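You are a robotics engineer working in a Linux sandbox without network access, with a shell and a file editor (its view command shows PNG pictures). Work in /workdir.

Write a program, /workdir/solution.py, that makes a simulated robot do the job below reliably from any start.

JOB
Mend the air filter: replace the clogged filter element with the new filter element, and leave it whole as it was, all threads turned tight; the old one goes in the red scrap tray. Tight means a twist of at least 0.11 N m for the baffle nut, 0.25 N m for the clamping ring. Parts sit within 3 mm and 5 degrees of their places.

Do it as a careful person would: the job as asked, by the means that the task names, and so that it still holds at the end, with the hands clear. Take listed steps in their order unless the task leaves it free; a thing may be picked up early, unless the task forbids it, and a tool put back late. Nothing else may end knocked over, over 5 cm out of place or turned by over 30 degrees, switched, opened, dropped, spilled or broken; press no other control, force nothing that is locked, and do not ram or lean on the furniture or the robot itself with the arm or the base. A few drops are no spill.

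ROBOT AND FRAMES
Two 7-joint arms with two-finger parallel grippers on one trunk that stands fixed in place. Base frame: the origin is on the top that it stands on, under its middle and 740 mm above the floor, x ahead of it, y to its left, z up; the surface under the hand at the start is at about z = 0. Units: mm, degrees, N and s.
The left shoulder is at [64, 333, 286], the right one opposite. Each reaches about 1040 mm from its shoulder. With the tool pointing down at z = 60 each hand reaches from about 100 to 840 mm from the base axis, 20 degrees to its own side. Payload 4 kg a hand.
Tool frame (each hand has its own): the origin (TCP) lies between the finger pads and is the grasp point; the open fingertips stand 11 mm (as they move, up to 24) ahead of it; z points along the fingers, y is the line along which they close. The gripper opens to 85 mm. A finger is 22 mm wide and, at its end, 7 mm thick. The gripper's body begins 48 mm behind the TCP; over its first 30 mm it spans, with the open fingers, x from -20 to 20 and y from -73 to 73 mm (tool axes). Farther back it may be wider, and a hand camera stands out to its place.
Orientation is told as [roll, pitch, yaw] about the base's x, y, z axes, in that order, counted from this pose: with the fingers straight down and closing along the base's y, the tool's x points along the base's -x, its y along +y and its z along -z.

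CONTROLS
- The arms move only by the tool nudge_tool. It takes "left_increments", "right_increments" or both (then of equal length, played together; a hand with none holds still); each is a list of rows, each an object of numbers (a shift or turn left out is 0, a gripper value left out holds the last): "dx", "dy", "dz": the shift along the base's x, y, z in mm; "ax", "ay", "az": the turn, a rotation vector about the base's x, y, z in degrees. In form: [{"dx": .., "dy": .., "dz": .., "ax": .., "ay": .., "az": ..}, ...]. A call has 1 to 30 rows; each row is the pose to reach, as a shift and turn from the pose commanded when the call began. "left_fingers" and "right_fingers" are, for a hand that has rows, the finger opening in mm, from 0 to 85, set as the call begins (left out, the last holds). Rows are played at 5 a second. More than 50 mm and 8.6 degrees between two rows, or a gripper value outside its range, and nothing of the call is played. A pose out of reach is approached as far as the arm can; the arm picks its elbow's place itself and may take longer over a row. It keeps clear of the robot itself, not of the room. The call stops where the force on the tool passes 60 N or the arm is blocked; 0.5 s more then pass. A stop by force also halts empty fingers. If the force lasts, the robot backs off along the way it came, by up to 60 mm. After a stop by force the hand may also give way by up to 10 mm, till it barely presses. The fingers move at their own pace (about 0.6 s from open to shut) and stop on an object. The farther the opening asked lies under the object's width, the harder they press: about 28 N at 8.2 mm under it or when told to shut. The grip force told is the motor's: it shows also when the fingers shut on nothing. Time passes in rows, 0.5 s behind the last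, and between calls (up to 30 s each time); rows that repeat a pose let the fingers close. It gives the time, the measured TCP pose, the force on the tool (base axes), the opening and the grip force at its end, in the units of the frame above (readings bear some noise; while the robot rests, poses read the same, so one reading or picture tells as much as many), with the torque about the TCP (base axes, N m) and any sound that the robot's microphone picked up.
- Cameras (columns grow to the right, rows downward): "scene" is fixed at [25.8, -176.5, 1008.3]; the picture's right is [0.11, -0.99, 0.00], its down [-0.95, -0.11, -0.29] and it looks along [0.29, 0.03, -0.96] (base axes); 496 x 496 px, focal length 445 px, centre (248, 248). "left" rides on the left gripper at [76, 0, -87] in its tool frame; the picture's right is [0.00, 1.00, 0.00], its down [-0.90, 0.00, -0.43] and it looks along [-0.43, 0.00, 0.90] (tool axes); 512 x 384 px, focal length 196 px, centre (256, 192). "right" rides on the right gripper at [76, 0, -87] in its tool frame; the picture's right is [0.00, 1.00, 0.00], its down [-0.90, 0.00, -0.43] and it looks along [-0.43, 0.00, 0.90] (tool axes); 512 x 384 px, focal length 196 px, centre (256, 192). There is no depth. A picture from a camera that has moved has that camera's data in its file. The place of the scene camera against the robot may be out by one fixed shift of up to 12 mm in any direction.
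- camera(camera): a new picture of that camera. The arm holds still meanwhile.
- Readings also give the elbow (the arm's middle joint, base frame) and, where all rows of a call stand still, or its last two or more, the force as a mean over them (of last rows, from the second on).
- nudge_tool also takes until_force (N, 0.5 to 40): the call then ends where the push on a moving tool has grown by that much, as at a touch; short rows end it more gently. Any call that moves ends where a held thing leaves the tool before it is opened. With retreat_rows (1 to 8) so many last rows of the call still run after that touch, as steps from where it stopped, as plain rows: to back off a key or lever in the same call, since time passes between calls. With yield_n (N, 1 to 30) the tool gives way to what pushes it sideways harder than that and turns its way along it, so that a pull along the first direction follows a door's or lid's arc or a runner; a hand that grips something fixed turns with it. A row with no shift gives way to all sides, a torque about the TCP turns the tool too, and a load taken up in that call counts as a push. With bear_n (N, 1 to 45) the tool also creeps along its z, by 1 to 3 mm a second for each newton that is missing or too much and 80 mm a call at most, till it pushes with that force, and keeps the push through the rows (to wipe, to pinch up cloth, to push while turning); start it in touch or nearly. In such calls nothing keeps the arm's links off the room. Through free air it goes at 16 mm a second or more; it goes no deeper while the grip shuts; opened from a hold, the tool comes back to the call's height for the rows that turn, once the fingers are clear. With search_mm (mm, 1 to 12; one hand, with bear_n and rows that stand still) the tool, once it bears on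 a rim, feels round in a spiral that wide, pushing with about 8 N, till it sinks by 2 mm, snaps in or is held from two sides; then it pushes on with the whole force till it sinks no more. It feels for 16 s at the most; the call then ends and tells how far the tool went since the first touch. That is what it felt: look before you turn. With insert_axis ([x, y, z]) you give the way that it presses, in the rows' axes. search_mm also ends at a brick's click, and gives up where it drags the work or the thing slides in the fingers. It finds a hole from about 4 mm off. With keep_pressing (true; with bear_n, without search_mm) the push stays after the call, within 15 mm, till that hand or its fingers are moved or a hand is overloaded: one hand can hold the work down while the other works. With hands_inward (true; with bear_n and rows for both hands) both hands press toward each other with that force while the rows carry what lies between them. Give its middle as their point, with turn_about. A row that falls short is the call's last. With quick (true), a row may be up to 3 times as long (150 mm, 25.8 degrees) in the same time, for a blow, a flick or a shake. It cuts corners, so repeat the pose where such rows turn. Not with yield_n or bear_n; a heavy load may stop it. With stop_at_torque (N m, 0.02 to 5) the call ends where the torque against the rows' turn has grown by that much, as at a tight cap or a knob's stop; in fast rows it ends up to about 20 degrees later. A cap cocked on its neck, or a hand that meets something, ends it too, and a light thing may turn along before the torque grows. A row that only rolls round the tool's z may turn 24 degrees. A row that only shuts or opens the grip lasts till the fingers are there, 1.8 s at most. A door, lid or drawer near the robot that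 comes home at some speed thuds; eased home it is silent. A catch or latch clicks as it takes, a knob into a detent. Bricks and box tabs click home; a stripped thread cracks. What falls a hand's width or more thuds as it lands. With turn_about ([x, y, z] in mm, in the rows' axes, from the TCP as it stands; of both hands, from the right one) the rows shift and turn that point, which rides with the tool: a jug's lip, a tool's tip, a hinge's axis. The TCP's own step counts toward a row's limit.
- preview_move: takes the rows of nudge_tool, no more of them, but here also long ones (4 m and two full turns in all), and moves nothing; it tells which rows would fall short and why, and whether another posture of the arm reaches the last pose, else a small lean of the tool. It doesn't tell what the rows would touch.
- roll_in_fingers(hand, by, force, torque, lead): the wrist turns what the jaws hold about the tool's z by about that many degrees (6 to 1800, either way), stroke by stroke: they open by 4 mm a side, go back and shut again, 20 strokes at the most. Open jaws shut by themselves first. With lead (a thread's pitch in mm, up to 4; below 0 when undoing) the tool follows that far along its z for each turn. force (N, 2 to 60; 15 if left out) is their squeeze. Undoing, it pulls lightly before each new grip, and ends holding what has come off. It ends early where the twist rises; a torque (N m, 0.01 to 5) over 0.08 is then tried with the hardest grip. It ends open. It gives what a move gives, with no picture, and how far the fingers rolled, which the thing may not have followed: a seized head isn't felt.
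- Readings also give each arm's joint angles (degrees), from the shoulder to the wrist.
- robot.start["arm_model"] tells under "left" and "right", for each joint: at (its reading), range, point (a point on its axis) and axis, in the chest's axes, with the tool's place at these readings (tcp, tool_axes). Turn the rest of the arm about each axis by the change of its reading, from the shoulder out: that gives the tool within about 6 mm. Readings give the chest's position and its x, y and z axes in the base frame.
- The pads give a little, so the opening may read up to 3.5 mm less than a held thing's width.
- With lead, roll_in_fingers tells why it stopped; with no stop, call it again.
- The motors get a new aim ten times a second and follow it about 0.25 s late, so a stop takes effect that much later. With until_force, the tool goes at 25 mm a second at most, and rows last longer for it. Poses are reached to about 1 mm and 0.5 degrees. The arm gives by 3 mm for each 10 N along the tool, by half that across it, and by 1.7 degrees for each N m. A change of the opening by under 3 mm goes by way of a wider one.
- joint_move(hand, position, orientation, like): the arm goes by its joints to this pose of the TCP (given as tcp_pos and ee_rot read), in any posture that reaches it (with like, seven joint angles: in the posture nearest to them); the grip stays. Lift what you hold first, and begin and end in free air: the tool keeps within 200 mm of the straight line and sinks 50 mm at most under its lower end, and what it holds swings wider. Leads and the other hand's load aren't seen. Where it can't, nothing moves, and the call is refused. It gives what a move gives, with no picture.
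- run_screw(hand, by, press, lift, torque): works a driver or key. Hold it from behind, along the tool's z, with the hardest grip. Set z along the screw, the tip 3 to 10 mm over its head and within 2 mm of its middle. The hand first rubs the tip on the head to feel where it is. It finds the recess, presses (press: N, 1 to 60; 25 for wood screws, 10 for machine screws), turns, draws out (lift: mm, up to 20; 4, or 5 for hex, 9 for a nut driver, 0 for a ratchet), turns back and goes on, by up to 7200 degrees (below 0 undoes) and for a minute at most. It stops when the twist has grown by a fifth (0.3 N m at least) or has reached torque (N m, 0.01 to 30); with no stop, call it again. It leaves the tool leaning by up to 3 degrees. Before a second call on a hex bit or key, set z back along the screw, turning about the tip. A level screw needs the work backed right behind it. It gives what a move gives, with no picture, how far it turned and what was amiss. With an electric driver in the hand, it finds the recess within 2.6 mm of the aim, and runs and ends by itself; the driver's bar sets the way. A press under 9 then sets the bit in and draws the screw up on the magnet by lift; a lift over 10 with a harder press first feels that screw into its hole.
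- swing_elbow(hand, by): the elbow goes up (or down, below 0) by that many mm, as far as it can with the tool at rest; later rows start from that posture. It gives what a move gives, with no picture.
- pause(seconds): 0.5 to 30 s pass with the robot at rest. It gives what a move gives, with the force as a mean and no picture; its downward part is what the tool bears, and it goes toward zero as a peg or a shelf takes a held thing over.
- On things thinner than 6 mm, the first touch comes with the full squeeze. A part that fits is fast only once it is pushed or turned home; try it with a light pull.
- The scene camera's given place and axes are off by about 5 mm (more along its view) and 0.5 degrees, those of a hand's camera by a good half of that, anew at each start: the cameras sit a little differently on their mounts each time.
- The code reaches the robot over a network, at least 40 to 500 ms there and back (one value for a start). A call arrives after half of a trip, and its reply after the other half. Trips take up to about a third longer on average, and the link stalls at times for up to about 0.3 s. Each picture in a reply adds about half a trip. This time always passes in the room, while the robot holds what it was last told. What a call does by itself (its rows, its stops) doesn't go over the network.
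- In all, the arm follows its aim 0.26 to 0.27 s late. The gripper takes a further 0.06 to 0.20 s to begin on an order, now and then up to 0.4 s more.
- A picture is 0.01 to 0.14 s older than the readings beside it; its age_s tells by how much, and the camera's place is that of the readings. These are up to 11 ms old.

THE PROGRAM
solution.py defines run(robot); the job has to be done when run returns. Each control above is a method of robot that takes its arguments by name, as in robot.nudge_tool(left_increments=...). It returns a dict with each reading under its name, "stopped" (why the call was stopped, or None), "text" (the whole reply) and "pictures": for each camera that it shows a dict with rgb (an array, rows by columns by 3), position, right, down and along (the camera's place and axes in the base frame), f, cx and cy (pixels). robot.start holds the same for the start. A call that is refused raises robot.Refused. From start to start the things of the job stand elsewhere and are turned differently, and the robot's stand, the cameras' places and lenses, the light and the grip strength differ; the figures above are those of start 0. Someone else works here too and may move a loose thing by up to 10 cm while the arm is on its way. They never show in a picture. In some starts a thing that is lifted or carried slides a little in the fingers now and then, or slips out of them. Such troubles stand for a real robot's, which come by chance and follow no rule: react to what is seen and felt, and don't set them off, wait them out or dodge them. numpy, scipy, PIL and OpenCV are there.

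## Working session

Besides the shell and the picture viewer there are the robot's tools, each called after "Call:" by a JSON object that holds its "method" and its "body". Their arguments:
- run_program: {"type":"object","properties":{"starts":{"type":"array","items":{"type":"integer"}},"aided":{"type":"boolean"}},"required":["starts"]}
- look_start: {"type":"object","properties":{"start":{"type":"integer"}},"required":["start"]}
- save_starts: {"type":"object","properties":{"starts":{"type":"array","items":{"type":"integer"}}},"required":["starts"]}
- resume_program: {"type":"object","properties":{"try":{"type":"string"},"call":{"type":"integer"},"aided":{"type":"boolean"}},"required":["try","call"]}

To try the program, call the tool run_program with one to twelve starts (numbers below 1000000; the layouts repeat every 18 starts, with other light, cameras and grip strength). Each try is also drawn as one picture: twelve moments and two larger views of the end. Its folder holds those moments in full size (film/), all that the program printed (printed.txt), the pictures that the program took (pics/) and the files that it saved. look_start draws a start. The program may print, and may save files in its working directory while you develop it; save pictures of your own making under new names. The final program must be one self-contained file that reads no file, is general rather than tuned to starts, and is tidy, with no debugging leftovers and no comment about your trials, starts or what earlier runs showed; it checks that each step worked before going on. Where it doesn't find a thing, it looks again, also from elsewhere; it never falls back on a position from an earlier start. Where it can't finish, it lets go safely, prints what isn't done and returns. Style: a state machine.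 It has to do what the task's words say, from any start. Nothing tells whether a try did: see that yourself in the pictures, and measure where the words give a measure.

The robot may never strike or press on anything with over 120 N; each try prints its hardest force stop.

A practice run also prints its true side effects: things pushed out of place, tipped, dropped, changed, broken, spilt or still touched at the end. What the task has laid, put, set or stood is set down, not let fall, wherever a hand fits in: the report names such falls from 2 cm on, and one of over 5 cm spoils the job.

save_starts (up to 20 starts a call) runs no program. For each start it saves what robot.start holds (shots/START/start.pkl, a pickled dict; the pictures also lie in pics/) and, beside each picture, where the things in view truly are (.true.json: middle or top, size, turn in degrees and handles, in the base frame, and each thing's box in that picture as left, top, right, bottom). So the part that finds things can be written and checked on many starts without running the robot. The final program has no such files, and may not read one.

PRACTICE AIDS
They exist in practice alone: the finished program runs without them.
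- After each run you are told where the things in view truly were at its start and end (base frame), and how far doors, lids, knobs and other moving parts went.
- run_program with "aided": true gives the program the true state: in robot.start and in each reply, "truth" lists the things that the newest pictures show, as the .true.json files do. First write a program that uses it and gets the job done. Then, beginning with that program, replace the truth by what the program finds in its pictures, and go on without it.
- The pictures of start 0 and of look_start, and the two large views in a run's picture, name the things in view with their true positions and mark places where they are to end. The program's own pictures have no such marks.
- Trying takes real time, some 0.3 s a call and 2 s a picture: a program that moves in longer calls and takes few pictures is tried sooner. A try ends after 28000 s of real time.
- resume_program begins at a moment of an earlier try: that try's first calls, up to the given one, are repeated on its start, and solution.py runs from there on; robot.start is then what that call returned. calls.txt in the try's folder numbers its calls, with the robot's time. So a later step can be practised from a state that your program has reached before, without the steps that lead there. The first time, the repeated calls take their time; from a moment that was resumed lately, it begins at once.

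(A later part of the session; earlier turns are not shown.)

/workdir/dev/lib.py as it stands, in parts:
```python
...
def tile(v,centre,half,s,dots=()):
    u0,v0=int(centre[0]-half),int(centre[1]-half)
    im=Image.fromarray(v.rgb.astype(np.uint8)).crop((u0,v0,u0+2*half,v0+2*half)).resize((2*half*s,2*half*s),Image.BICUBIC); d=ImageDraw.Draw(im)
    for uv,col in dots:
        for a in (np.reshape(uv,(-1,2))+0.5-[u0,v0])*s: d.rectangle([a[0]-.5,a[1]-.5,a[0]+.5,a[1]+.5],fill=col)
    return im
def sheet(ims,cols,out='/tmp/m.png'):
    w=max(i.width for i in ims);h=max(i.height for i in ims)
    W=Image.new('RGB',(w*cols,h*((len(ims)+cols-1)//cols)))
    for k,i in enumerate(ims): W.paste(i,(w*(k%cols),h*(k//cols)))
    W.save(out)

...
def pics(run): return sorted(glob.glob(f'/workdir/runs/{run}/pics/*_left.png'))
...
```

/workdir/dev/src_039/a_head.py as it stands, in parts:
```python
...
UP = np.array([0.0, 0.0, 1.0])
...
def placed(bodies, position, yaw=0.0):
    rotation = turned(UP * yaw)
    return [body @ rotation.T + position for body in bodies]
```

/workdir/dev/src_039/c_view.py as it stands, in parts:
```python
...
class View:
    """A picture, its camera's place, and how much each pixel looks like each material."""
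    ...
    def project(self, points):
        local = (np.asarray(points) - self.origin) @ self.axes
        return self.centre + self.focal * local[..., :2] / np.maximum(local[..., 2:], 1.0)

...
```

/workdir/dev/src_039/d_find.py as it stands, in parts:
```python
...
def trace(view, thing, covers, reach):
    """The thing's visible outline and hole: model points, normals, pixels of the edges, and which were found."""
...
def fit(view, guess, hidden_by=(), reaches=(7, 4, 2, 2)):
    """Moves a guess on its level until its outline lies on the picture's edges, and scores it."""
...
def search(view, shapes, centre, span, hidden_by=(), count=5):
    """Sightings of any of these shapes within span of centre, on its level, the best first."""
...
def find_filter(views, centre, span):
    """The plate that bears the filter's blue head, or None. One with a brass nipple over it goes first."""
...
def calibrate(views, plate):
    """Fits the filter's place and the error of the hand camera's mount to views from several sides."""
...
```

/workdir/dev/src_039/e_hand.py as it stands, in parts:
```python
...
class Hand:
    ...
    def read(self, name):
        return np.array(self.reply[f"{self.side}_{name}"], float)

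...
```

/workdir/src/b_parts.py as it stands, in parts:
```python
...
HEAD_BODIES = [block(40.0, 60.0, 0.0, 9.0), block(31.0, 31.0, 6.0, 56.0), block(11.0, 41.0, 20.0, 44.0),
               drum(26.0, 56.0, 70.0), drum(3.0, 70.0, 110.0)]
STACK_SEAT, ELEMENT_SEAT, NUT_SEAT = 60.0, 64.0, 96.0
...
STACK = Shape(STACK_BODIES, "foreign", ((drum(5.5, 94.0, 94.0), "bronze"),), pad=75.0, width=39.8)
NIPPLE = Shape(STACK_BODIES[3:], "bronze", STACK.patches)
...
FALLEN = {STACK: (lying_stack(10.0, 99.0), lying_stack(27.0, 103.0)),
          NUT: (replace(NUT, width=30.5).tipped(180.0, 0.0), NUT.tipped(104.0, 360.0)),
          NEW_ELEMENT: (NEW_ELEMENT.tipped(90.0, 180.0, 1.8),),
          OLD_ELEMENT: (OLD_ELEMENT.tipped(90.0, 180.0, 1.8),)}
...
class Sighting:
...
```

Call:
{"method": "run_program", "body": {"starts": [432,433,434,435,437,439,440,441,446,447,448,449], "aided": false}}

```text
start 432: the program ran to its end; ended at 838 s after 388 calls; force stops 0; side effects: none; picture: runs/040_start432/film.png
truly, at the start (base frame, mm): new filter element middle [288.0, -291.0, 16.0], turned 36.0 degrees; filter bowl middle [200.0, -250.0, 111.0], turned -90.0 degrees; bowl guard middle [200.0, -250.0, 97.0], turned -90.0 degrees; baffle nut middle [200.0, -250.0, 106.0], turned -90.0 degrees; clamping ring middle [200.0, -250.0, 68.0], turned -90.0 degrees; red scrap tray top [260.0, -385.0, 4.0], turned -90.0 degrees; leaflet middle [509.0, -246.0, 133.0], turned -93.0 degrees; scrap tray middle [260.0, -385.0, 13.0], turned -90.0 degrees
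truly, at the end (base frame, mm): filter bowl middle [200.0, -250.0, 111.0], turned -90.0 degrees; bowl guard middle [200.0, -250.0, 97.0], turned -91.0 degrees; baffle nut middle [200.0, -250.0, 106.0], turned 81.0 degrees; clamping ring middle [200.0, -250.0, 68.0], turned -77.0 degrees; clogged filter element middle [260.0, -386.0, 20.0], turned 2.0 degrees; red scrap tray top [260.0, -385.0, 4.0], turned -90.0 degrees; blue tube plug middle [189.0, -53.0, 7.0], turned -90.0 degrees; black tube plug middle [241.0, -44.0, 7.0], turned -90.0 degrees; black tube plug middle [137.0, -41.0, 7.0], turned -90.0 degrees; blue tube plug middle [85.0, -51.0, 7.0], turned -90.0 degrees; scrap tray middle [260.0, -385.0, 13.0], turned -90.0 degrees; leaflet middle [509.0, -246.0, 133.0], turned -93.0 degrees
Turned with 0.20 N m; 0.11 N m is tight.
Turned with 0.51 N m; 0.25 N m is tight.
The filter is mended.

start 433: the program ran to its end; ended at 803 s after 394 calls; force stops 0; side effects: none; picture: runs/040_start433/film.png
truly, at the start (base frame, mm): new filter element middle [299.0, -264.0, 16.0], turned 162.0 degrees; filter bowl middle [200.0, -250.0, 111.0], turned -90.0 degrees; bowl guard middle [200.0, -250.0, 97.0], turned -90.0 degrees; baffle nut middle [200.0, -250.0, 106.0], turned -90.0 degrees; clamping ring middle [200.0, -250.0, 68.0], turned -90.0 degrees; red scrap tray top [260.0, -385.0, 4.0], turned -90.0 degrees; leaflet middle [518.0, -241.0, 133.0], turned -90.0 degrees; scrap tray middle [260.0, -385.0, 13.0], turned -90.0 degrees; piping chart middle [544.0, 200.0, 133.0], turned -90.0 degrees; black tube plug middle [241.0, -44.0, 7.0], turned -90.0 degrees; blue tube plug middle [189.0, -53.0, 7.0], turned -90.0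 degrees
truly, at the end (base frame, mm): filter bowl middle [200.0, -249.0, 111.0], turned -90.0 degrees; bowl guard middle [200.0, -249.0, 97.0], turned -90.0 degrees; baffle nut middle [200.0, -250.0, 106.0], turned -34.0 degrees; clamping ring middle [200.0, -250.0, 68.0], turned -93.0 degrees; clogged filter element middle [260.0, -383.0, 20.0], turned 47.0 degrees; red scrap tray top [260.0, -385.0, 4.0], turned -90.0 degrees; blue tube plug middle [189.0, -53.0, 7.0], turned -90.0 degrees; black tube plug middle [241.0, -44.0, 7.0], turned -90.0 degrees; black tube plug middle [137.0, -41.0, 7.0], turned -90.0 degrees; blue tube plug middle [85.0, -51.0, 7.0], turned -90.0 degrees; scrap tray middle [260.0, -385.0, 13.0], turned -90.0 degrees; leaflet middle [518.0, -241.0, 133.0], turned -90.0 degrees
Turned with 0.21 N m; 0.11 N m is tight.
Turned with 0.54 N m; 0.25 N m is tight.
The filter is mended.

start 434: the program ran to its end; ended at 796 s after 400 calls; force stops 0; side effects: none; picture: runs/040_start434/film.png
truly, at the start (base frame, mm): new filter element middle [116.0, -214.0, 16.0], turned 102.0 degrees; filter bowl middle [200.0, -250.0, 111.0], turned -90.0 degrees; bowl guard middle [200.0, -250.0, 97.0], turned -90.0 degrees; baffle nut middle [200.0, -250.0, 106.0], turned -90.0 degrees; clamping ring middle [200.0, -250.0, 68.0], turned -90.0 degrees; red scrap tray top [260.0, -385.0, 4.0], turned -90.0 degrees; leaflet middle [530.0, -256.0, 133.0], turned -91.0 degrees; piping chart middle [544.0, 200.0, 133.0], turned -90.0 degrees; black tube plug middle [241.0, -44.0, 7.0], turned -90.0 degrees; blue tube plug middle [189.0, -53.0, 7.0], turned -90.0 degrees; scrap tray middle [260.0, -385.0, 13.0], turned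 -90.0 degrees; black tube plug middle [137.0, -41.0, 7.0], turned -90.0 degrees
truly, at the end (base frame, mm): filter bowl middle [200.0, -251.0, 111.0], turned -90.0 degrees; bowl guard middle [200.0, -251.0, 97.0], turned -90.0 degrees; baffle nut middle [200.0, -250.0, 106.0], turned 7.0 degrees; clamping ring middle [200.0, -250.0, 68.0], turned -66.0 degrees; clogged filter element middle [259.0, -386.0, 20.0], turned 2.0 degrees; red scrap tray top [260.0, -385.0, 4.0], turned -90.0 degrees; blue tube plug middle [189.0, -53.0, 7.0], turned -90.0 degrees; black tube plug middle [241.0, -44.0, 7.0], turned -90.0 degrees; black tube plug middle [137.0, -41.0, 7.0], turned -90.0 degrees; blue tube plug middle [85.0, -51.0, 7.0], turned -90.0 degrees; scrap tray middle [260.0, -385.0, 13.0], turned -90.0 degrees; leaflet middle [530.0, -256.0, 133.0], turned -91.0 degrees
Turned with 0.23 N m; 0.11 N m is tight.
Turned with 0.60 N m; 0.25 N m is tight.
The filter is mended.

start 435: the program ran to its end; ended at 766 s after 383 calls; force stops 0; side effects: none; picture: runs/040_start435/film.png
truly, at the start (base frame, mm): new filter element middle [172.0, -130.0, 16.0], turned -137.0 degrees; filter bowl middle [200.0, -250.0, 111.0], turned -90.0 degrees; bowl guard middle [200.0, -250.0, 97.0], turned -90.0 degrees; baffle nut middle [200.0, -250.0, 106.0], turned -90.0 degrees; clamping ring middle [200.0, -250.0, 68.0], turned -90.0 degrees; red scrap tray top [260.0, -385.0, 4.0], turned -90.0 degrees; scrap tray middle [260.0, -385.0, 13.0], turned -90.0 degrees; leaflet middle [516.0, -252.0, 133.0], turned -91.0 degrees
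truly, at the end (base frame, mm): filter bowl middle [200.0, -251.0, 111.0], turned -90.0 degrees; bowl guard middle [200.0, -251.0, 97.0], turned -90.0 degrees; baffle nut middle [200.0, -250.0, 106.0], turned 85.0 degrees; clamping ring middle [200.0, -250.0, 68.0], turned -67.0 degrees; clogged filter element middle [261.0, -387.0, 20.0], turned 17.0 degrees; red scrap tray top [260.0, -385.0, 4.0], turned -90.0 degrees; blue tube plug middle [189.0, -53.0, 7.0], turned -90.0 degrees; black tube plug middle [241.0, -44.0, 7.0], turned -90.0 degrees; black tube plug middle [137.0, -41.0, 7.0], turned -90.0 degrees; blue tube plug middle [85.0, -51.0, 7.0], turned -90.0 degrees; scrap tray middle [260.0, -385.0, 13.0], turned -90.0 degrees; leaflet middle [516.0, -252.0, 133.0], turned -91.0 degrees
Turned with 0.21 N m; 0.11 N m is tight.
Turned with 0.59 N m; 0.25 N m is tight.
The filter is mended.

start 437: the program ran to its end; ended at 798 s after 383 calls; force stops 0; side effects: none; picture: runs/040_start437/film.png
truly, at the start (base frame, mm): new filter element middle [346.0, -195.0, 16.0], turned -116.0 degrees; filter bowl middle [200.0, -250.0, 111.0], turned -90.0 degrees; bowl guard middle [200.0, -250.0, 97.0], turned -90.0 degrees; baffle nut middle [200.0, -250.0, 106.0], turned -90.0 degrees; clamping ring middle [200.0, -250.0, 68.0], turned -90.0 degrees; red scrap tray top [260.0, -385.0, 4.0], turned -90.0 degrees; leaflet middle [537.0, -258.0, 133.0], turned -90.0 degrees; piping chart middle [544.0, 200.0, 133.0], turned -90.0 degrees; scrap tray middle [260.0, -385.0, 13.0], turned -90.0 degrees; black tube plug middle [241.0, -44.0, 7.0], turned -90.0 degrees
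truly, at the end (base frame, mm): filter bowl middle [200.0, -249.0, 111.0], turned -90.0 degrees; bowl guard middle [200.0, -250.0, 97.0], turned -90.0 degrees; baffle nut middle [200.0, -250.0, 106.0], turned 98.0 degrees; clamping ring middle [200.0, -250.0, 68.0], turned -82.0 degrees; clogged filter element middle [260.0, -385.0, 20.0], turned -118.0 degrees; red scrap tray top [260.0, -386.0, 4.0], turned -90.0 degrees; blue tube plug middle [189.0, -53.0, 7.0], turned -90.0 degrees; black tube plug middle [241.0, -44.0, 7.0], turned -90.0 degrees; black tube plug middle [137.0, -41.0, 7.0], turned -90.0 degrees; blue tube plug middle [85.0, -51.0, 7.0], turned -90.0 degrees; scrap tray middle [260.0, -386.0, 13.0], turned -90.0 degrees; leaflet middle [537.0, -258.0, 133.0], turned -90.0 degrees
Turned with 0.22 N m; 0.11 N m is tight.
Turned with 0.61 N m; 0.25 N m is tight.
The filter is mended.

start 439: the program ran to its end; ended at 693 s after 347 calls; force stops 0; side effects: none; picture: runs/040_start439/film.png
truly, at the start (base frame, mm): new filter element middle [299.0, -283.0, 16.0], turned 77.0 degrees; filter bowl middle [200.0, -300.0, 111.0], turned -90.0 degrees; bowl guard middle [200.0, -300.0, 97.0], turned -90.0 degrees; baffle nut middle [200.0, -300.0, 106.0], turned -90.0 degrees; clamping ring middle [200.0, -300.0, 68.0], turned -90.0 degrees; clogged filter element middle [200.0, -300.0, 80.0], turned -90.0 degrees; red scrap tray top [260.0, -435.0, 4.0], turned -90.0 degrees; black tube plug middle [241.0, -94.0, 7.0], turned -90.0 degrees; leaflet middle [527.0, -299.0, 133.0], turned -89.0 degrees; blue tube plug middle [189.0, -103.0, 7.0], turned -90.0 degrees; piping chart middle [544.0, 150.0, 133.0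], turned -90.0 degrees; black tube plug middle [137.0, -91.0, 7.0], turned -90.0 degrees; blue tube plug middle [85.0, -101.0, 7.0], turned -90.0 degrees; scrap tray middle [260.0, -435.0, 13.0], turned -90.0 degrees
truly, at the end (base frame, mm): new filter element middle [299.0, -283.0, 16.0], turned 77.0 degrees; filter bowl middle [30.0, -181.0, 27.0], turned 91.0 degrees; bowl guard middle [20.0, -183.0, 27.0], turned -62.0 degrees; baffle nut middle [200.0, -300.0, 106.0], turned -90.0 degrees; clamping ring middle [34.0, -180.0, 29.0], turned 98.0 degrees; clogged filter element middle [200.0, -300.0, 80.0], turned -90.0 degrees; red scrap tray top [260.0, -435.0, 4.0], turned -90.0 degrees; blue tube plug middle [189.0, -103.0, 7.0], turned -90.0 degrees; black tube plug middle [241.0, -94.0, 7.0], turned -90.0 degrees; black tube plug middle [137.0, -91.0, 7.0], turned -90.0 degrees; blue tube plug middle [85.0, -101.0, 7.0], turned -90.0 degrees; scrap tray middle [260.0, -435.0, 13.0], turned -90.0 degrees; leaflet middle [527.0, -299.0, 133.0], turned -89.0 degrees
remove_stack: stopped in row 11 (left hand): the held thing left the tool; the commanded pose is now the measured one
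stand_up: the hand cannot get at the bowl with its guard and ring
retrieve: the fingers did not close on the bowl with its guard and ring
retrieve: the fingers did not close on the bowl with its guard and ring
retrieve: the fingers did not close on the bowl with its guard and ring
retrieve: the fingers did not close on the bowl with its guard and ring
retrieve: the fingers did not close on the bowl with its guard and ring
Not done: the clogged element is not in the scrap tray; the new element is not in the filter; the baffle nut has not been tightened on it; the clamping ring has not been tightened again.

start 440: the program ran to its end; ended at 834 s after 395 calls; force stops 0; side effects: none; picture: runs/040_start440/film.png
truly, at the start (base frame, mm): new filter element middle [239.0, -307.0, 16.0], turned 140.0 degrees; filter bowl middle [200.0, -200.0, 111.0], turned -90.0 degrees; bowl guard middle [200.0, -200.0, 97.0], turned -90.0 degrees; baffle nut middle [200.0, -200.0, 106.0], turned -90.0 degrees; clamping ring middle [200.0, -200.0, 68.0], turned -90.0 degrees; clogged filter element middle [200.0, -200.0, 80.0], turned -90.0 degrees; red scrap tray top [309.0, -193.0, 4.0], turned -27.0 degrees; leaflet middle [515.0, -194.0, 133.0], turned -91.0 degrees; scrap tray middle [309.0, -193.0, 13.0], turned -27.0 degrees; black tube plug middle [241.0, 6.0, 7.0], turned -90.0 degrees; piping chart middle [544.0, 250.0, 133.0], turned -90.0 degrees
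truly, at the end (base frame, mm): filter bowl middle [200.0, -200.0, 111.0], turned -90.0 degrees; bowl guard middle [200.0, -200.0, 97.0], turned -91.0 degrees; baffle nut middle [200.0, -200.0, 106.0], turned 10.0 degrees; clamping ring middle [200.0, -200.0, 68.0], turned -67.0 degrees; clogged filter element middle [310.0, -193.0, 20.0], turned -169.0 degrees; red scrap tray top [309.0, -193.0, 4.0], turned -27.0 degrees; scrap tray middle [309.0, -193.0, 13.0], turned -27.0 degrees; blue tube plug middle [189.0, -3.0, 7.0], turned -90.0 degrees; black tube plug middle [241.0, 6.0, 7.0], turned -90.0 degrees; black tube plug middle [137.0, 9.0, 7.0], turned -90.0 degrees; blue tube plug middle [85.0, -1.0, 7.0], turned -90.0 degrees; leaflet middle [515.0, -194.0, 133.0], turned -91.0 degrees
Turned with 0.20 N m; 0.11 N m is tight.
Turned with 0.56 N m; 0.25 N m is tight.
The filter is mended.

start 441: the program ran to its end; ended at 1223 s after 572 calls; force stops 0; side effects: none; picture: runs/040_start441/film.png
truly, at the start (base frame, mm): new filter element middle [344.0, -152.0, 16.0], turned 50.0 degrees; filter bowl middle [200.0, -250.0, 111.0], turned -90.0 degrees; bowl guard middle [200.0, -250.0, 97.0], turned -90.0 degrees; baffle nut middle [200.0, -250.0, 106.0], turned -90.0 degrees; clamping ring middle [200.0, -250.0, 68.0], turned -90.0 degrees; red scrap tray top [260.0, -385.0, 4.0], turned -90.0 degrees; leaflet middle [527.0, -254.0, 133.0], turned -90.0 degrees; scrap tray middle [260.0, -385.0, 13.0], turned -90.0 degrees
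truly, at the end (base frame, mm): filter bowl middle [200.0, -250.0, 111.0], turned -86.0 degrees; bowl guard middle [200.0, -250.0, 97.0], turned -86.0 degrees; baffle nut middle [200.0, -250.0, 106.0], turned 102.0 degrees; clamping ring middle [200.0, -250.0, 68.0], turned -57.0 degrees; clogged filter element middle [259.0, -388.0, 20.0], turned 2.0 degrees; red scrap tray top [260.0, -385.0, 4.0], turned -90.0 degrees; blue tube plug middle [189.0, -53.0, 7.0], turned -90.0 degrees; black tube plug middle [241.0, -44.0, 7.0], turned -90.0 degrees; black tube plug middle [137.0, -41.0, 7.0], turned -90.0 degrees; blue tube plug middle [85.0, -51.0, 7.0], turned -90.0 degrees; scrap tray middle [260.0, -385.0, 13.0], turned -90.0 degrees; leaflet middle [527.0, -254.0, 133.0], turned -90.0 degrees
Turned with 0.21 N m; 0.11 N m is tight.
fit_stack: the bowl with its guard and ring stands beside its seat
fit_stack: the bowl with its guard and ring does not stay where it is seen
fit_stack: the bowl with its guard and ring is not to be seen
stand_up: the bowl with its guard and ring is not to be seen
Turned with 0.46 N m; 0.25 N m is tight.
The filter is mended.

start 446: the program ran to its end; ended at 759 s after 391 calls; force stops 0; side effects: none; picture: runs/040_start446/film.png
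truly, at the start (base frame, mm): new filter element middle [302.0, -162.0, 16.0], turned -140.0 degrees; filter bowl middle [200.0, -300.0, 111.0], turned -90.0 degrees; bowl guard middle [200.0, -300.0, 97.0], turned -90.0 degrees; baffle nut middle [200.0, -300.0, 106.0], turned -90.0 degrees; clamping ring middle [200.0, -300.0, 68.0], turned -90.0 degrees; red scrap tray top [314.0, -280.0, 4.0], turned 0.0 degrees; leaflet middle [523.0, -310.0, 133.0], turned -90.0 degrees; scrap tray middle [314.0, -280.0, 13.0], turned 0.0 degrees; piping chart middle [544.0, 150.0, 133.0], turned -90.0 degrees
truly, at the end (base frame, mm): filter bowl middle [200.0, -299.0, 111.0], turned -90.0 degrees; bowl guard middle [201.0, -300.0, 97.0], turned -90.0 degrees; baffle nut middle [200.0, -300.0, 106.0], turned 67.0 degrees; clamping ring middle [200.0, -300.0, 68.0], turned -75.0 degrees; clogged filter element middle [314.0, -280.0, 20.0], turned -109.0 degrees; red scrap tray top [314.0, -280.0, 4.0], turned -1.0 degrees; scrap tray middle [314.0, -280.0, 13.0], turned -1.0 degrees; blue tube plug middle [189.0, -103.0, 7.0], turned -90.0 degrees; black tube plug middle [241.0, -94.0, 7.0], turned -90.0 degrees; black tube plug middle [137.0, -91.0, 7.0], turned -90.0 degrees; blue tube plug middle [85.0, -101.0, 7.0], turned -90.0 degrees; leaflet middle [523.0, -310.0, 133.0], turned -90.0 degrees
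Turned with 0.20 N m; 0.11 N m is tight.
Turned with 0.58 N m; 0.25 N m is tight.
The filter is mended.

start 447: the program ran to its end; ended at 862 s after 405 calls; force stops 0; side effects: none; picture: runs/040_start447/film.png
truly, at the start (base frame, mm): new filter element middle [39.0, -232.0, 16.0], turned 24.0 degrees; filter bowl middle [200.0, -250.0, 111.0], turned -90.0 degrees; bowl guard middle [200.0, -250.0, 97.0], turned -90.0 degrees; baffle nut middle [200.0, -250.0, 106.0], turned -90.0 degrees; clamping ring middle [200.0, -250.0, 68.0], turned -90.0 degrees; red scrap tray top [260.0, -385.0, 4.0], turned -90.0 degrees; leaflet middle [521.0, -245.0, 133.0], turned -92.0 degrees; scrap tray middle [260.0, -385.0, 13.0], turned -90.0 degrees
truly, at the end (base frame, mm): filter bowl middle [201.0, -250.0, 111.0], turned -90.0 degrees; bowl guard middle [201.0, -250.0, 97.0], turned -90.0 degrees; baffle nut middle [200.0, -250.0, 106.0], turned -84.0 degrees; clamping ring middle [200.0, -250.0, 68.0], turned -81.0 degrees; clogged filter element middle [260.0, -384.0, 20.0], turned 17.0 degrees; red scrap tray top [260.0, -385.0, 4.0], turned -90.0 degrees; blue tube plug middle [189.0, -53.0, 7.0], turned -90.0 degrees; black tube plug middle [241.0, -44.0, 7.0], turned -90.0 degrees; black tube plug middle [137.0, -41.0, 7.0], turned -90.0 degrees; blue tube plug middle [85.0, -51.0, 7.0], turned -90.0 degrees; scrap tray middle [260.0, -385.0, 13.0], turned -90.0 degrees; leaflet middle [521.0, -245.0, 133.0], turned -92.0 degrees
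Turned with 0.21 N m; 0.11 N m is tight.
Turned with 0.62 N m; 0.25 N m is tight.
The filter is mended.

start 448: the program ran to its end; ended at 901 s after 411 calls; force stops 0; side effects: none; picture: runs/040_start448/film.png
truly, at the start (base frame, mm): new filter element middle [306.0, -266.0, 16.0], turned -92.0 degrees; filter bowl middle [200.0, -350.0, 111.0], turned -90.0 degrees; bowl guard middle [200.0, -350.0, 97.0], turned -90.0 degrees; baffle nut middle [200.0, -350.0, 106.0], turned -90.0 degrees; clamping ring middle [200.0, -350.0, 68.0], turned -90.0 degrees; red scrap tray top [260.0, -485.0, 4.0], turned -90.0 degrees; piping chart middle [544.0, 100.0, 133.0], turned -90.0 degrees; black tube plug middle [241.0, -144.0, 7.0], turned -90.0 degrees; leaflet middle [524.0, -349.0, 133.0], turned -91.0 degrees; blue tube plug middle [189.0, -153.0, 7.0], turned -90.0 degrees; scrap tray middle [260.0, -485.0, 13.0], turned -90.0 degrees
truly, at the end (base frame, mm): new filter element middle [200.0, -350.0, 80.0], turned -118.0 degrees; filter bowl middle [201.0, -350.0, 111.0], turned -90.0 degrees; bowl guard middle [200.0, -350.0, 97.0], turned -90.0 degrees; baffle nut middle [200.0, -350.0, 106.0], turned 155.0 degrees; clamping ring middle [200.0, -350.0, 68.0], turned -75.0 degrees; clogged filter element middle [260.0, -487.0, 20.0], turned -43.0 degrees; red scrap tray top [260.0, -485.0, 4.0], turned -90.0 degrees; blue tube plug middle [189.0, -153.0, 7.0], turned -90.0 degrees; black tube plug middle [137.0, -141.0, 7.0], turned -90.0 degrees; blue tube plug middle [85.0, -151.0, 7.0], turned -90.0 degrees; scrap tray middle [260.0, -485.0, 13.0], turned -90.0 degrees; leaflet middle [524.0, -349.0, 133.0],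 turned -91.0 degrees
Turned with 0.21 N m; 0.11 N m is tight.
Turned with 0.46 N m; 0.25 N m is tight.
The filter is mended.

start 449: the program ran to its end; ended at 832 s after 399 calls; force stops 0; side effects: none; picture: runs/040_start449/film.png
truly, at the start (base frame, mm): new filter element middle [230.0, -141.0, 16.0], turned -13.0 degrees; filter bowl middle [200.0, -250.0, 111.0], turned -90.0 degrees; bowl guard middle [200.0, -250.0, 97.0], turned -90.0 degrees; baffle nut middle [200.0, -250.0, 106.0], turned -90.0 degrees; clamping ring middle [200.0, -250.0, 68.0], turned -90.0 degrees; clogged filter element middle [200.0, -250.0, 80.0], turned -90.0 degrees; red scrap tray top [260.0, -385.0, 4.0], turned -90.0 degrees; leaflet middle [501.0, -248.0, 133.0], turned -96.0 degrees; scrap tray middle [260.0, -385.0, 13.0], turned -90.0 degrees
truly, at the end (base frame, mm): filter bowl middle [201.0, -250.0, 111.0], turned -90.0 degrees; bowl guard middle [200.0, -250.0, 97.0], turned -90.0 degrees; baffle nut middle [200.0, -250.0, 106.0], turned 142.0 degrees; clamping ring middle [200.0, -250.0, 68.0], turned -82.0 degrees; clogged filter element middle [261.0, -386.0, 20.0], turned 2.0 degrees; red scrap tray top [260.0, -385.0, 4.0], turned -90.0 degrees; blue tube plug middle [189.0, -53.0, 7.0], turned -90.0 degrees; black tube plug middle [241.0, -44.0, 7.0], turned -90.0 degrees; black tube plug middle [137.0, -41.0, 7.0], turned -90.0 degrees; blue tube plug middle [85.0, -51.0, 7.0], turned -90.0 degrees; scrap tray middle [260.0, -385.0, 13.0], turned -90.0 degrees; leaflet middle [501.0, -248.0, 133.0], turned -96.0 degrees
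Turned with 0.22 N m; 0.11 N m is tight.
Turned with 0.56 N m; 0.25 N m is tight.
The filter is mended.
```

```bash
cd /workdir; cat > dev/pm.py <<'E'
import sys,glob,os
from PIL import Image, ImageDraw
run,a,b=sys.argv[1],int(sys.argv[2]),int(sys.argv[3]); mx=int(sys.argv[4]) if len(sys.argv)>4 else 16
fs=[f for f in sorted(glob.glob(f'/workdir/runs/{run}/pics/*_left.png')) if a<=int(os.path.basename(f)[:3])<=b]
print([os.path.basename(f)[:3] for f in fs]); fs=fs[:mx]
W=Image.new('RGB',(4*400,300*((len(fs)+3)//4)))
for i,f in enumerate(fs):
    m=Image.open(f).resize((400,300),Image.LANCZOS); ImageDraw.Draw(m).text((4,4),os.path.basename(f)[:3],fill=(255,255,0))
    W.paste(m,(400*(i%4),300*(i//4)))
W.save(sys.argv[5] if len(sys.argv)>5 else '/tmp/m.png')
E
python3 dev/pm.py 040_start439 100 999 12 /tmp/a.png; sed -n 100,150p runs/040_start439/calls.txt | awk '{printf "%s:%s:%s  ", $1,$2,substr($4,1,4)} END{print ""}'
```

```text
['136', '140', '148', '153', '172', '175', '180', '198', '203', '206', '210', '213', '216', '219', '223', '226', '240', '243', '248', '251', '254', '258', '261', '264', '267', '279', '282', '287', '290', '293', '296', '300', '303', '306', '320', '323', '327', '331', '334', '337', '340', '343', '347', '358', '361', '366', '369', '372', '375', '378', '382', '385']
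100:218.3:nudg  101:220.5:nudg  102:221.0:prev  103:223.8:nudg  104:225.3:nudg  105:227.1:nudg  106:228.3:nudg  107:228.6:prev  108:231.9:nudg  109:232.2:came  110:233.6:prev  111:235.8:nudg  112:236.1:came  113:238.3:nudg  114:240.2:nudg  115:241.4:nudg  116:241.8:prev  117:244.0:nudg  118:244.4:prev  119:246.6:nudg  120:246.9:came  121:248.8:nudg  122:249.2:prev  123:251.9:nudg  124:252.3:came  125:253.7:nudg  126:255.0:nudg  127:256.2:nudg  128:259.2:nudg  129:260.4:nudg  130:262.4:nudg  131:264.3:nudg  132:266.1:nudg  133:266.5:prev  134:271.0:nudg  135:273.3:nudg  136:276.0:nudg  137:277.9:nudg  138:280.1:nudg  139:280.4:prev  140:284.2:nudg  141:284.5:came  142:285.9:prev  143:288.3:nudg  144:288.6:came  145:290.2:nudg  146:290.6:prev  147:294.5:nudg  148:294.8:came  149:296.1:nudg  150:299.1:nudg  
```

View /tmp/a.png

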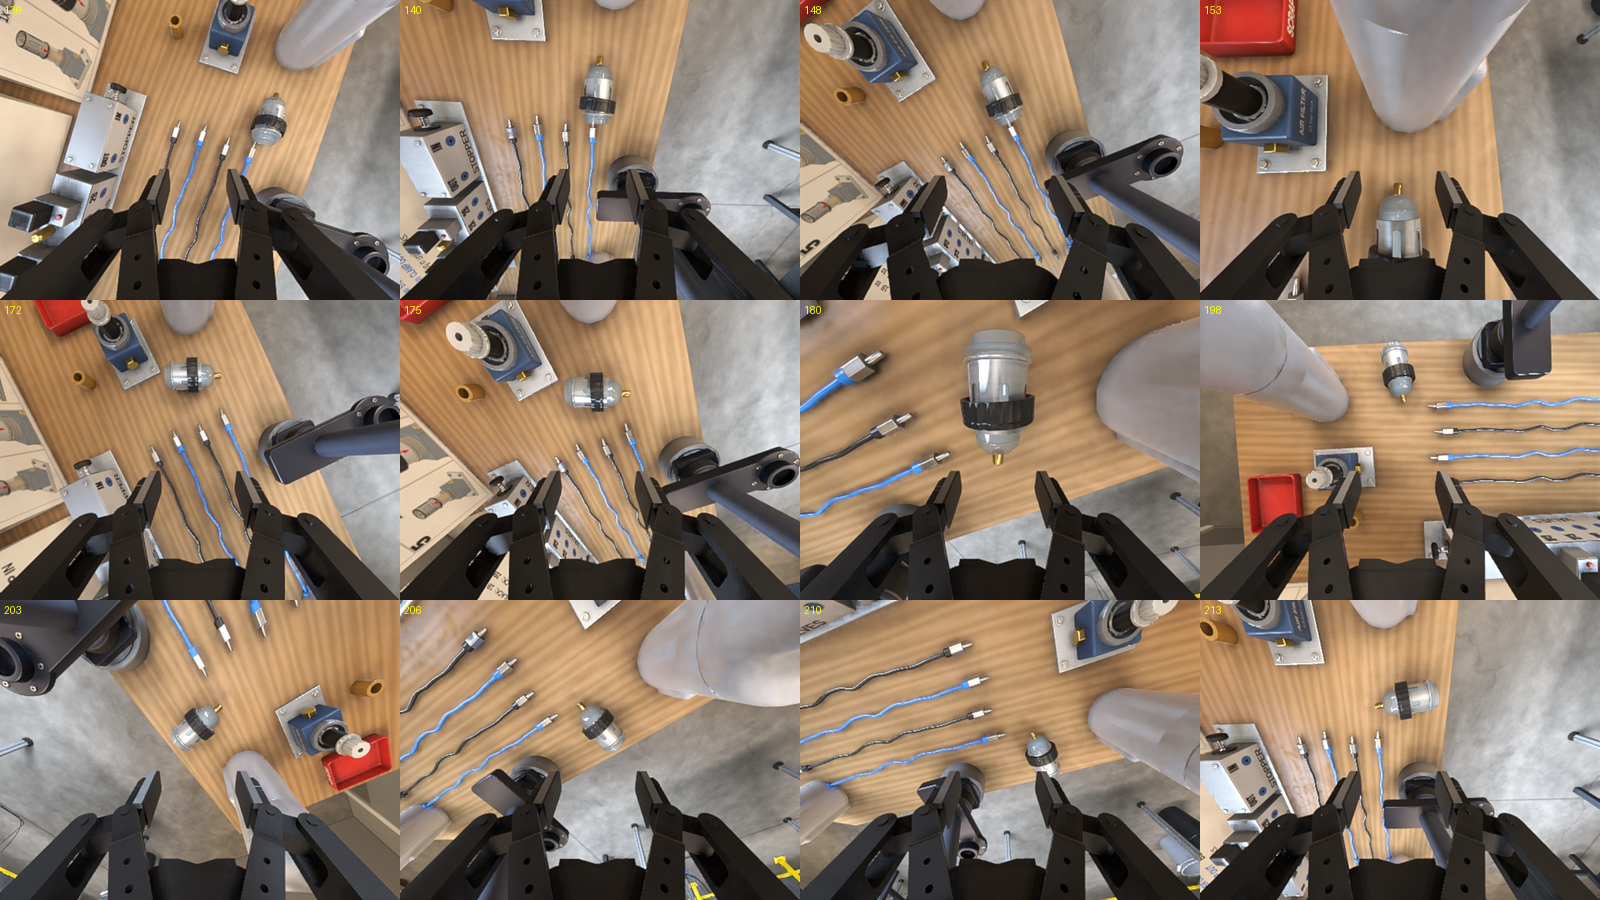

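```bash
cd /workdir; python3 dev/pm.py 040_start441 345 999 20 /tmp/a.png; sed -n 322,400p runs/040_start441/calls.txt | awk '{printf "%s:%s:%s  ", $1,$2,substr($4,1,4)} END{print ""}'
```

```text
['361', '365', '386', '392', '395', '398', '402', '405', '409', '412', '416', '420', '423', '427', '430', '433', '437', '443', '446', '449', '453', '456', '461', '465', '470', '473', '476', '480', '483', '488', '491', '494', '498', '501', '504', '507', '510', '513', '531', '536', '540', '557']
322:713.0:nudg  323:716.0:nudg  324:717.3:nudg  325:718.6:nudg  326:720.4:nudg  327:722.3:nudg  328:724.2:nudg  329:724.6:prev  330:727.6:nudg  331:728.9:nudg  332:730.1:nudg  333:732.6:nudg  334:738.6:nudg  335:739.8:nudg  336:741.6:nudg  337:743.9:nudg  338:744.2:came  339:746.3:nudg  340:747.5:nudg  341:747.9:prev  342:752.6:nudg  343:753.0:came  344:755.6:prev  345:760.2:nudg  346:760.5:came  347:761.9:prev  348:766.5:nudg  349:766.9:came  350:768.5:nudg  351:768.9:prev  352:775.0:nudg  353:775.3:came  354:775.9:prev  355:778.6:nudg  356:778.9:came  357:780.3:nudg  358:780.7:prev  359:783.0:nudg  360:783.3:came  361:784.0:prev  362:787.2:nudg  363:787.6:came  364:788.2:prev  365:794.9:nudg  366:795.2:came  367:796.6:nudg  368:797.1:prev  369:798.9:nudg  370:799.3:came  371:800.0:prev  372:803.0:nudg  373:803.3:came  374:804.8:nudg  375:805.2:prev  376:807.2:nudg  377:807.6:came  378:808.3:prev  379:811.8:nudg  380:812.1:came  381:812.8:prev  382:819.4:nudg  383:819.7:came  384:821.2:nudg  385:821.6:prev  386:828.6:nudg  387:829.0:came  388:830.8:nudg  389:832.1:nudg  390:832.5:prev  391:834.6:nudg  392:835.0:came  393:836.2:prev  394:839.1:nudg  395:839.4:came  396:840.0:prev  397:844.0:nudg  398:844.3:came  399:844.9:prev  400:850.1:nudg  
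```

View /tmp/a.png

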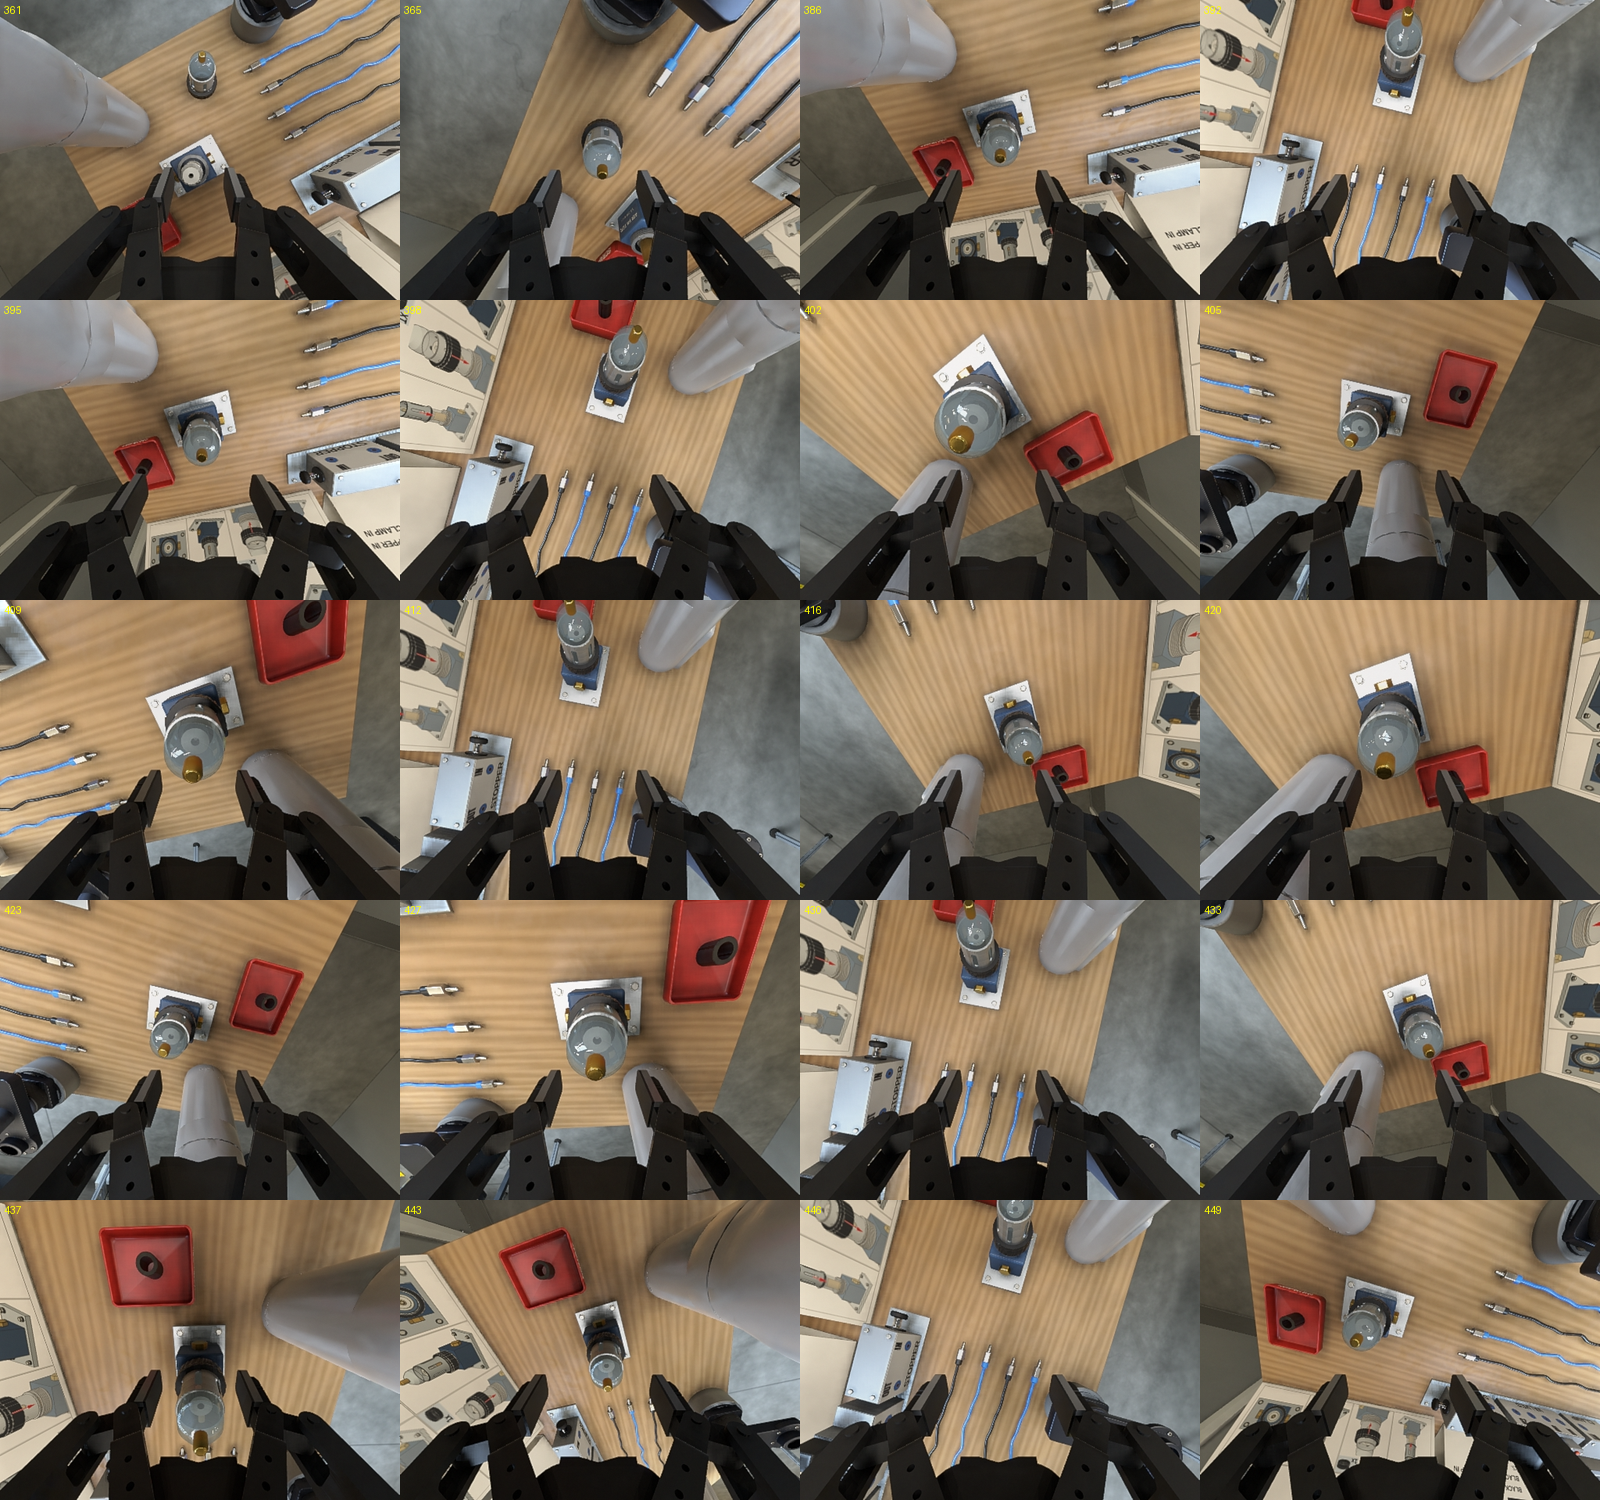

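```bash
cd /workdir; cat >> dev/lib.py <<'E'
def load(f,op=62.0,mount=np.zeros(6)):
    j=json.load(open(f.replace('.png','.json'))); j['rgb']=np.array(Image.open(f).convert('RGB')); return View(j,op,mount)
def calib(run,fy):
    vs=[load(f,85.0) for f in pics(run)[1:8]]
    return calibrate(vs,find_filter(vs,np.array([200,fy,0.]),60.))
E
cat > /tmp/t441.py <<'E'
exec(open('/workdir/dev/lib.py').read())
plate,mount=calib('040_start441',-250); print(plate.at,plate.yaw,mount)
R='/workdir/runs/040_start441/pics/'
seat=plate.at+UP*STACK_SEAT; ims=[]
others=placed(HEAD_BODIES,plate.at,plate.yaw)
for n in ['386','392','395','398','402','405','409','412','416','420','423','427','557']:
    v=load(R+n+'_left.png',62.,mount)
    f=fit(v,Sighting(NIPPLE,seat)); g=fit(v,Sighting(STACK,seat))
    s=search(v,(STACK,)+FALLEN[STACK],plate.at,130.,others)
    print(n,'nipple %.2f'%f.score,(f.at-seat)[:2],'stack %.2f'%g.score,(g.at-seat)[:2],'| bench:',[('%.2f'%x.score,x.at[:2].round(),x.shape.lean) for x in s[:2]])
    pts,nr,px,fd=trace(v,Sighting(STACK,seat),(),2)
    ims.append(tile(v,v.project(seat+UP*50),55,3,[(v.project(pts),'cyan')]))
sheet(ims,5)
E
python3 /tmp/t441.py
```

```text
[ 200.22 -251.13    0.  ] 0.114968370437361 [ 0.37 -1.67  2.26  0.05  0.25 -0.2 ]
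386 nipple 0.93 [-5.82  0.98] stack 0.52 [-1.13  0.49] | bench: [('0.57', array([ 237., -258.]), 0.0), ('0.50', array([ 233., -244.]), 99.0)]
392 nipple 0.00 [0. 0.] stack 0.29 [-6.63  0.33] | bench: [('0.44', array([ 199., -306.]), 0.0), ('0.42', array([ 199., -304.]), 0.0)]
395 nipple 0.90 [-5.72  1.19] stack 0.51 [-1.14  0.47] | bench: [('0.58', array([ 236., -258.]), 0.0), ('0.32', array([ 234., -242.]), 99.0)]
398 nipple 0.00 [0. 0.] stack 0.29 [-5.46 -4.07] | bench: [('0.57', array([ 205., -314.]), 99.0), ('0.53', array([ 189., -303.]), 0.0)]
402 nipple 0.78 [1.38 0.96] stack 0.42 [-0.41  0.58] | bench: [('0.40', array([ 155., -280.]), 103.0), ('0.33', array([ 164., -265.]), 0.0)]
405 nipple 0.91 [1.56 0.21] stack 0.41 [0.14 0.78] | bench: [('0.66', array([ 167., -240.]), 0.0), ('0.19', array([ 165., -216.]), 103.0)]
409 nipple 0.84 [1.44 0.03] stack 0.35 [-0.42  0.65] | bench: [('0.44', array([ 135., -228.]), 103.0), ('0.32', array([ 130., -236.]), 99.0)]
412 nipple 0.95 [ 0.69 -1.1 ] stack 0.38 [-0.66  1.29] | bench: [('0.28', array([ 222., -302.]), 0.0), ('0.03', array([ 230., -324.]), 103.0)]
416 nipple 0.92 [1.1  0.68] stack 0.49 [0.72 1.14] | bench: [('0.69', array([ 197., -288.]), 0.0), ('0.57', array([ 203., -305.]), 103.0)]
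420 nipple 0.87 [1.23 1.6 ] stack 0.38 [1.41 1.54] | bench: [('0.61', array([ 182., -308.]), 103.0), ('0.35', array([ 177., -319.]), 99.0)]
423 nipple 0.91 [1.29 0.04] stack 0.44 [0.19 0.18] | bench: [('0.54', array([ 165., -248.]), 0.0), ('0.51', array([ 159., -228.]), 99.0)]
427 nipple 0.86 [1.46 0.28] stack 0.35 [1.29 0.41] | bench: [('0.37', array([ 135., -252.]), 103.0), ('0.31', array([ 155., -246.]), 0.0)]
557 nipple 0.85 [ 1.29 -0.35] stack 0.48 [ 1.11 -0.08] | bench: [('0.50', array([ 151., -266.]), 99.0), ('0.42', array([ 159., -252.]), 0.0)]
```

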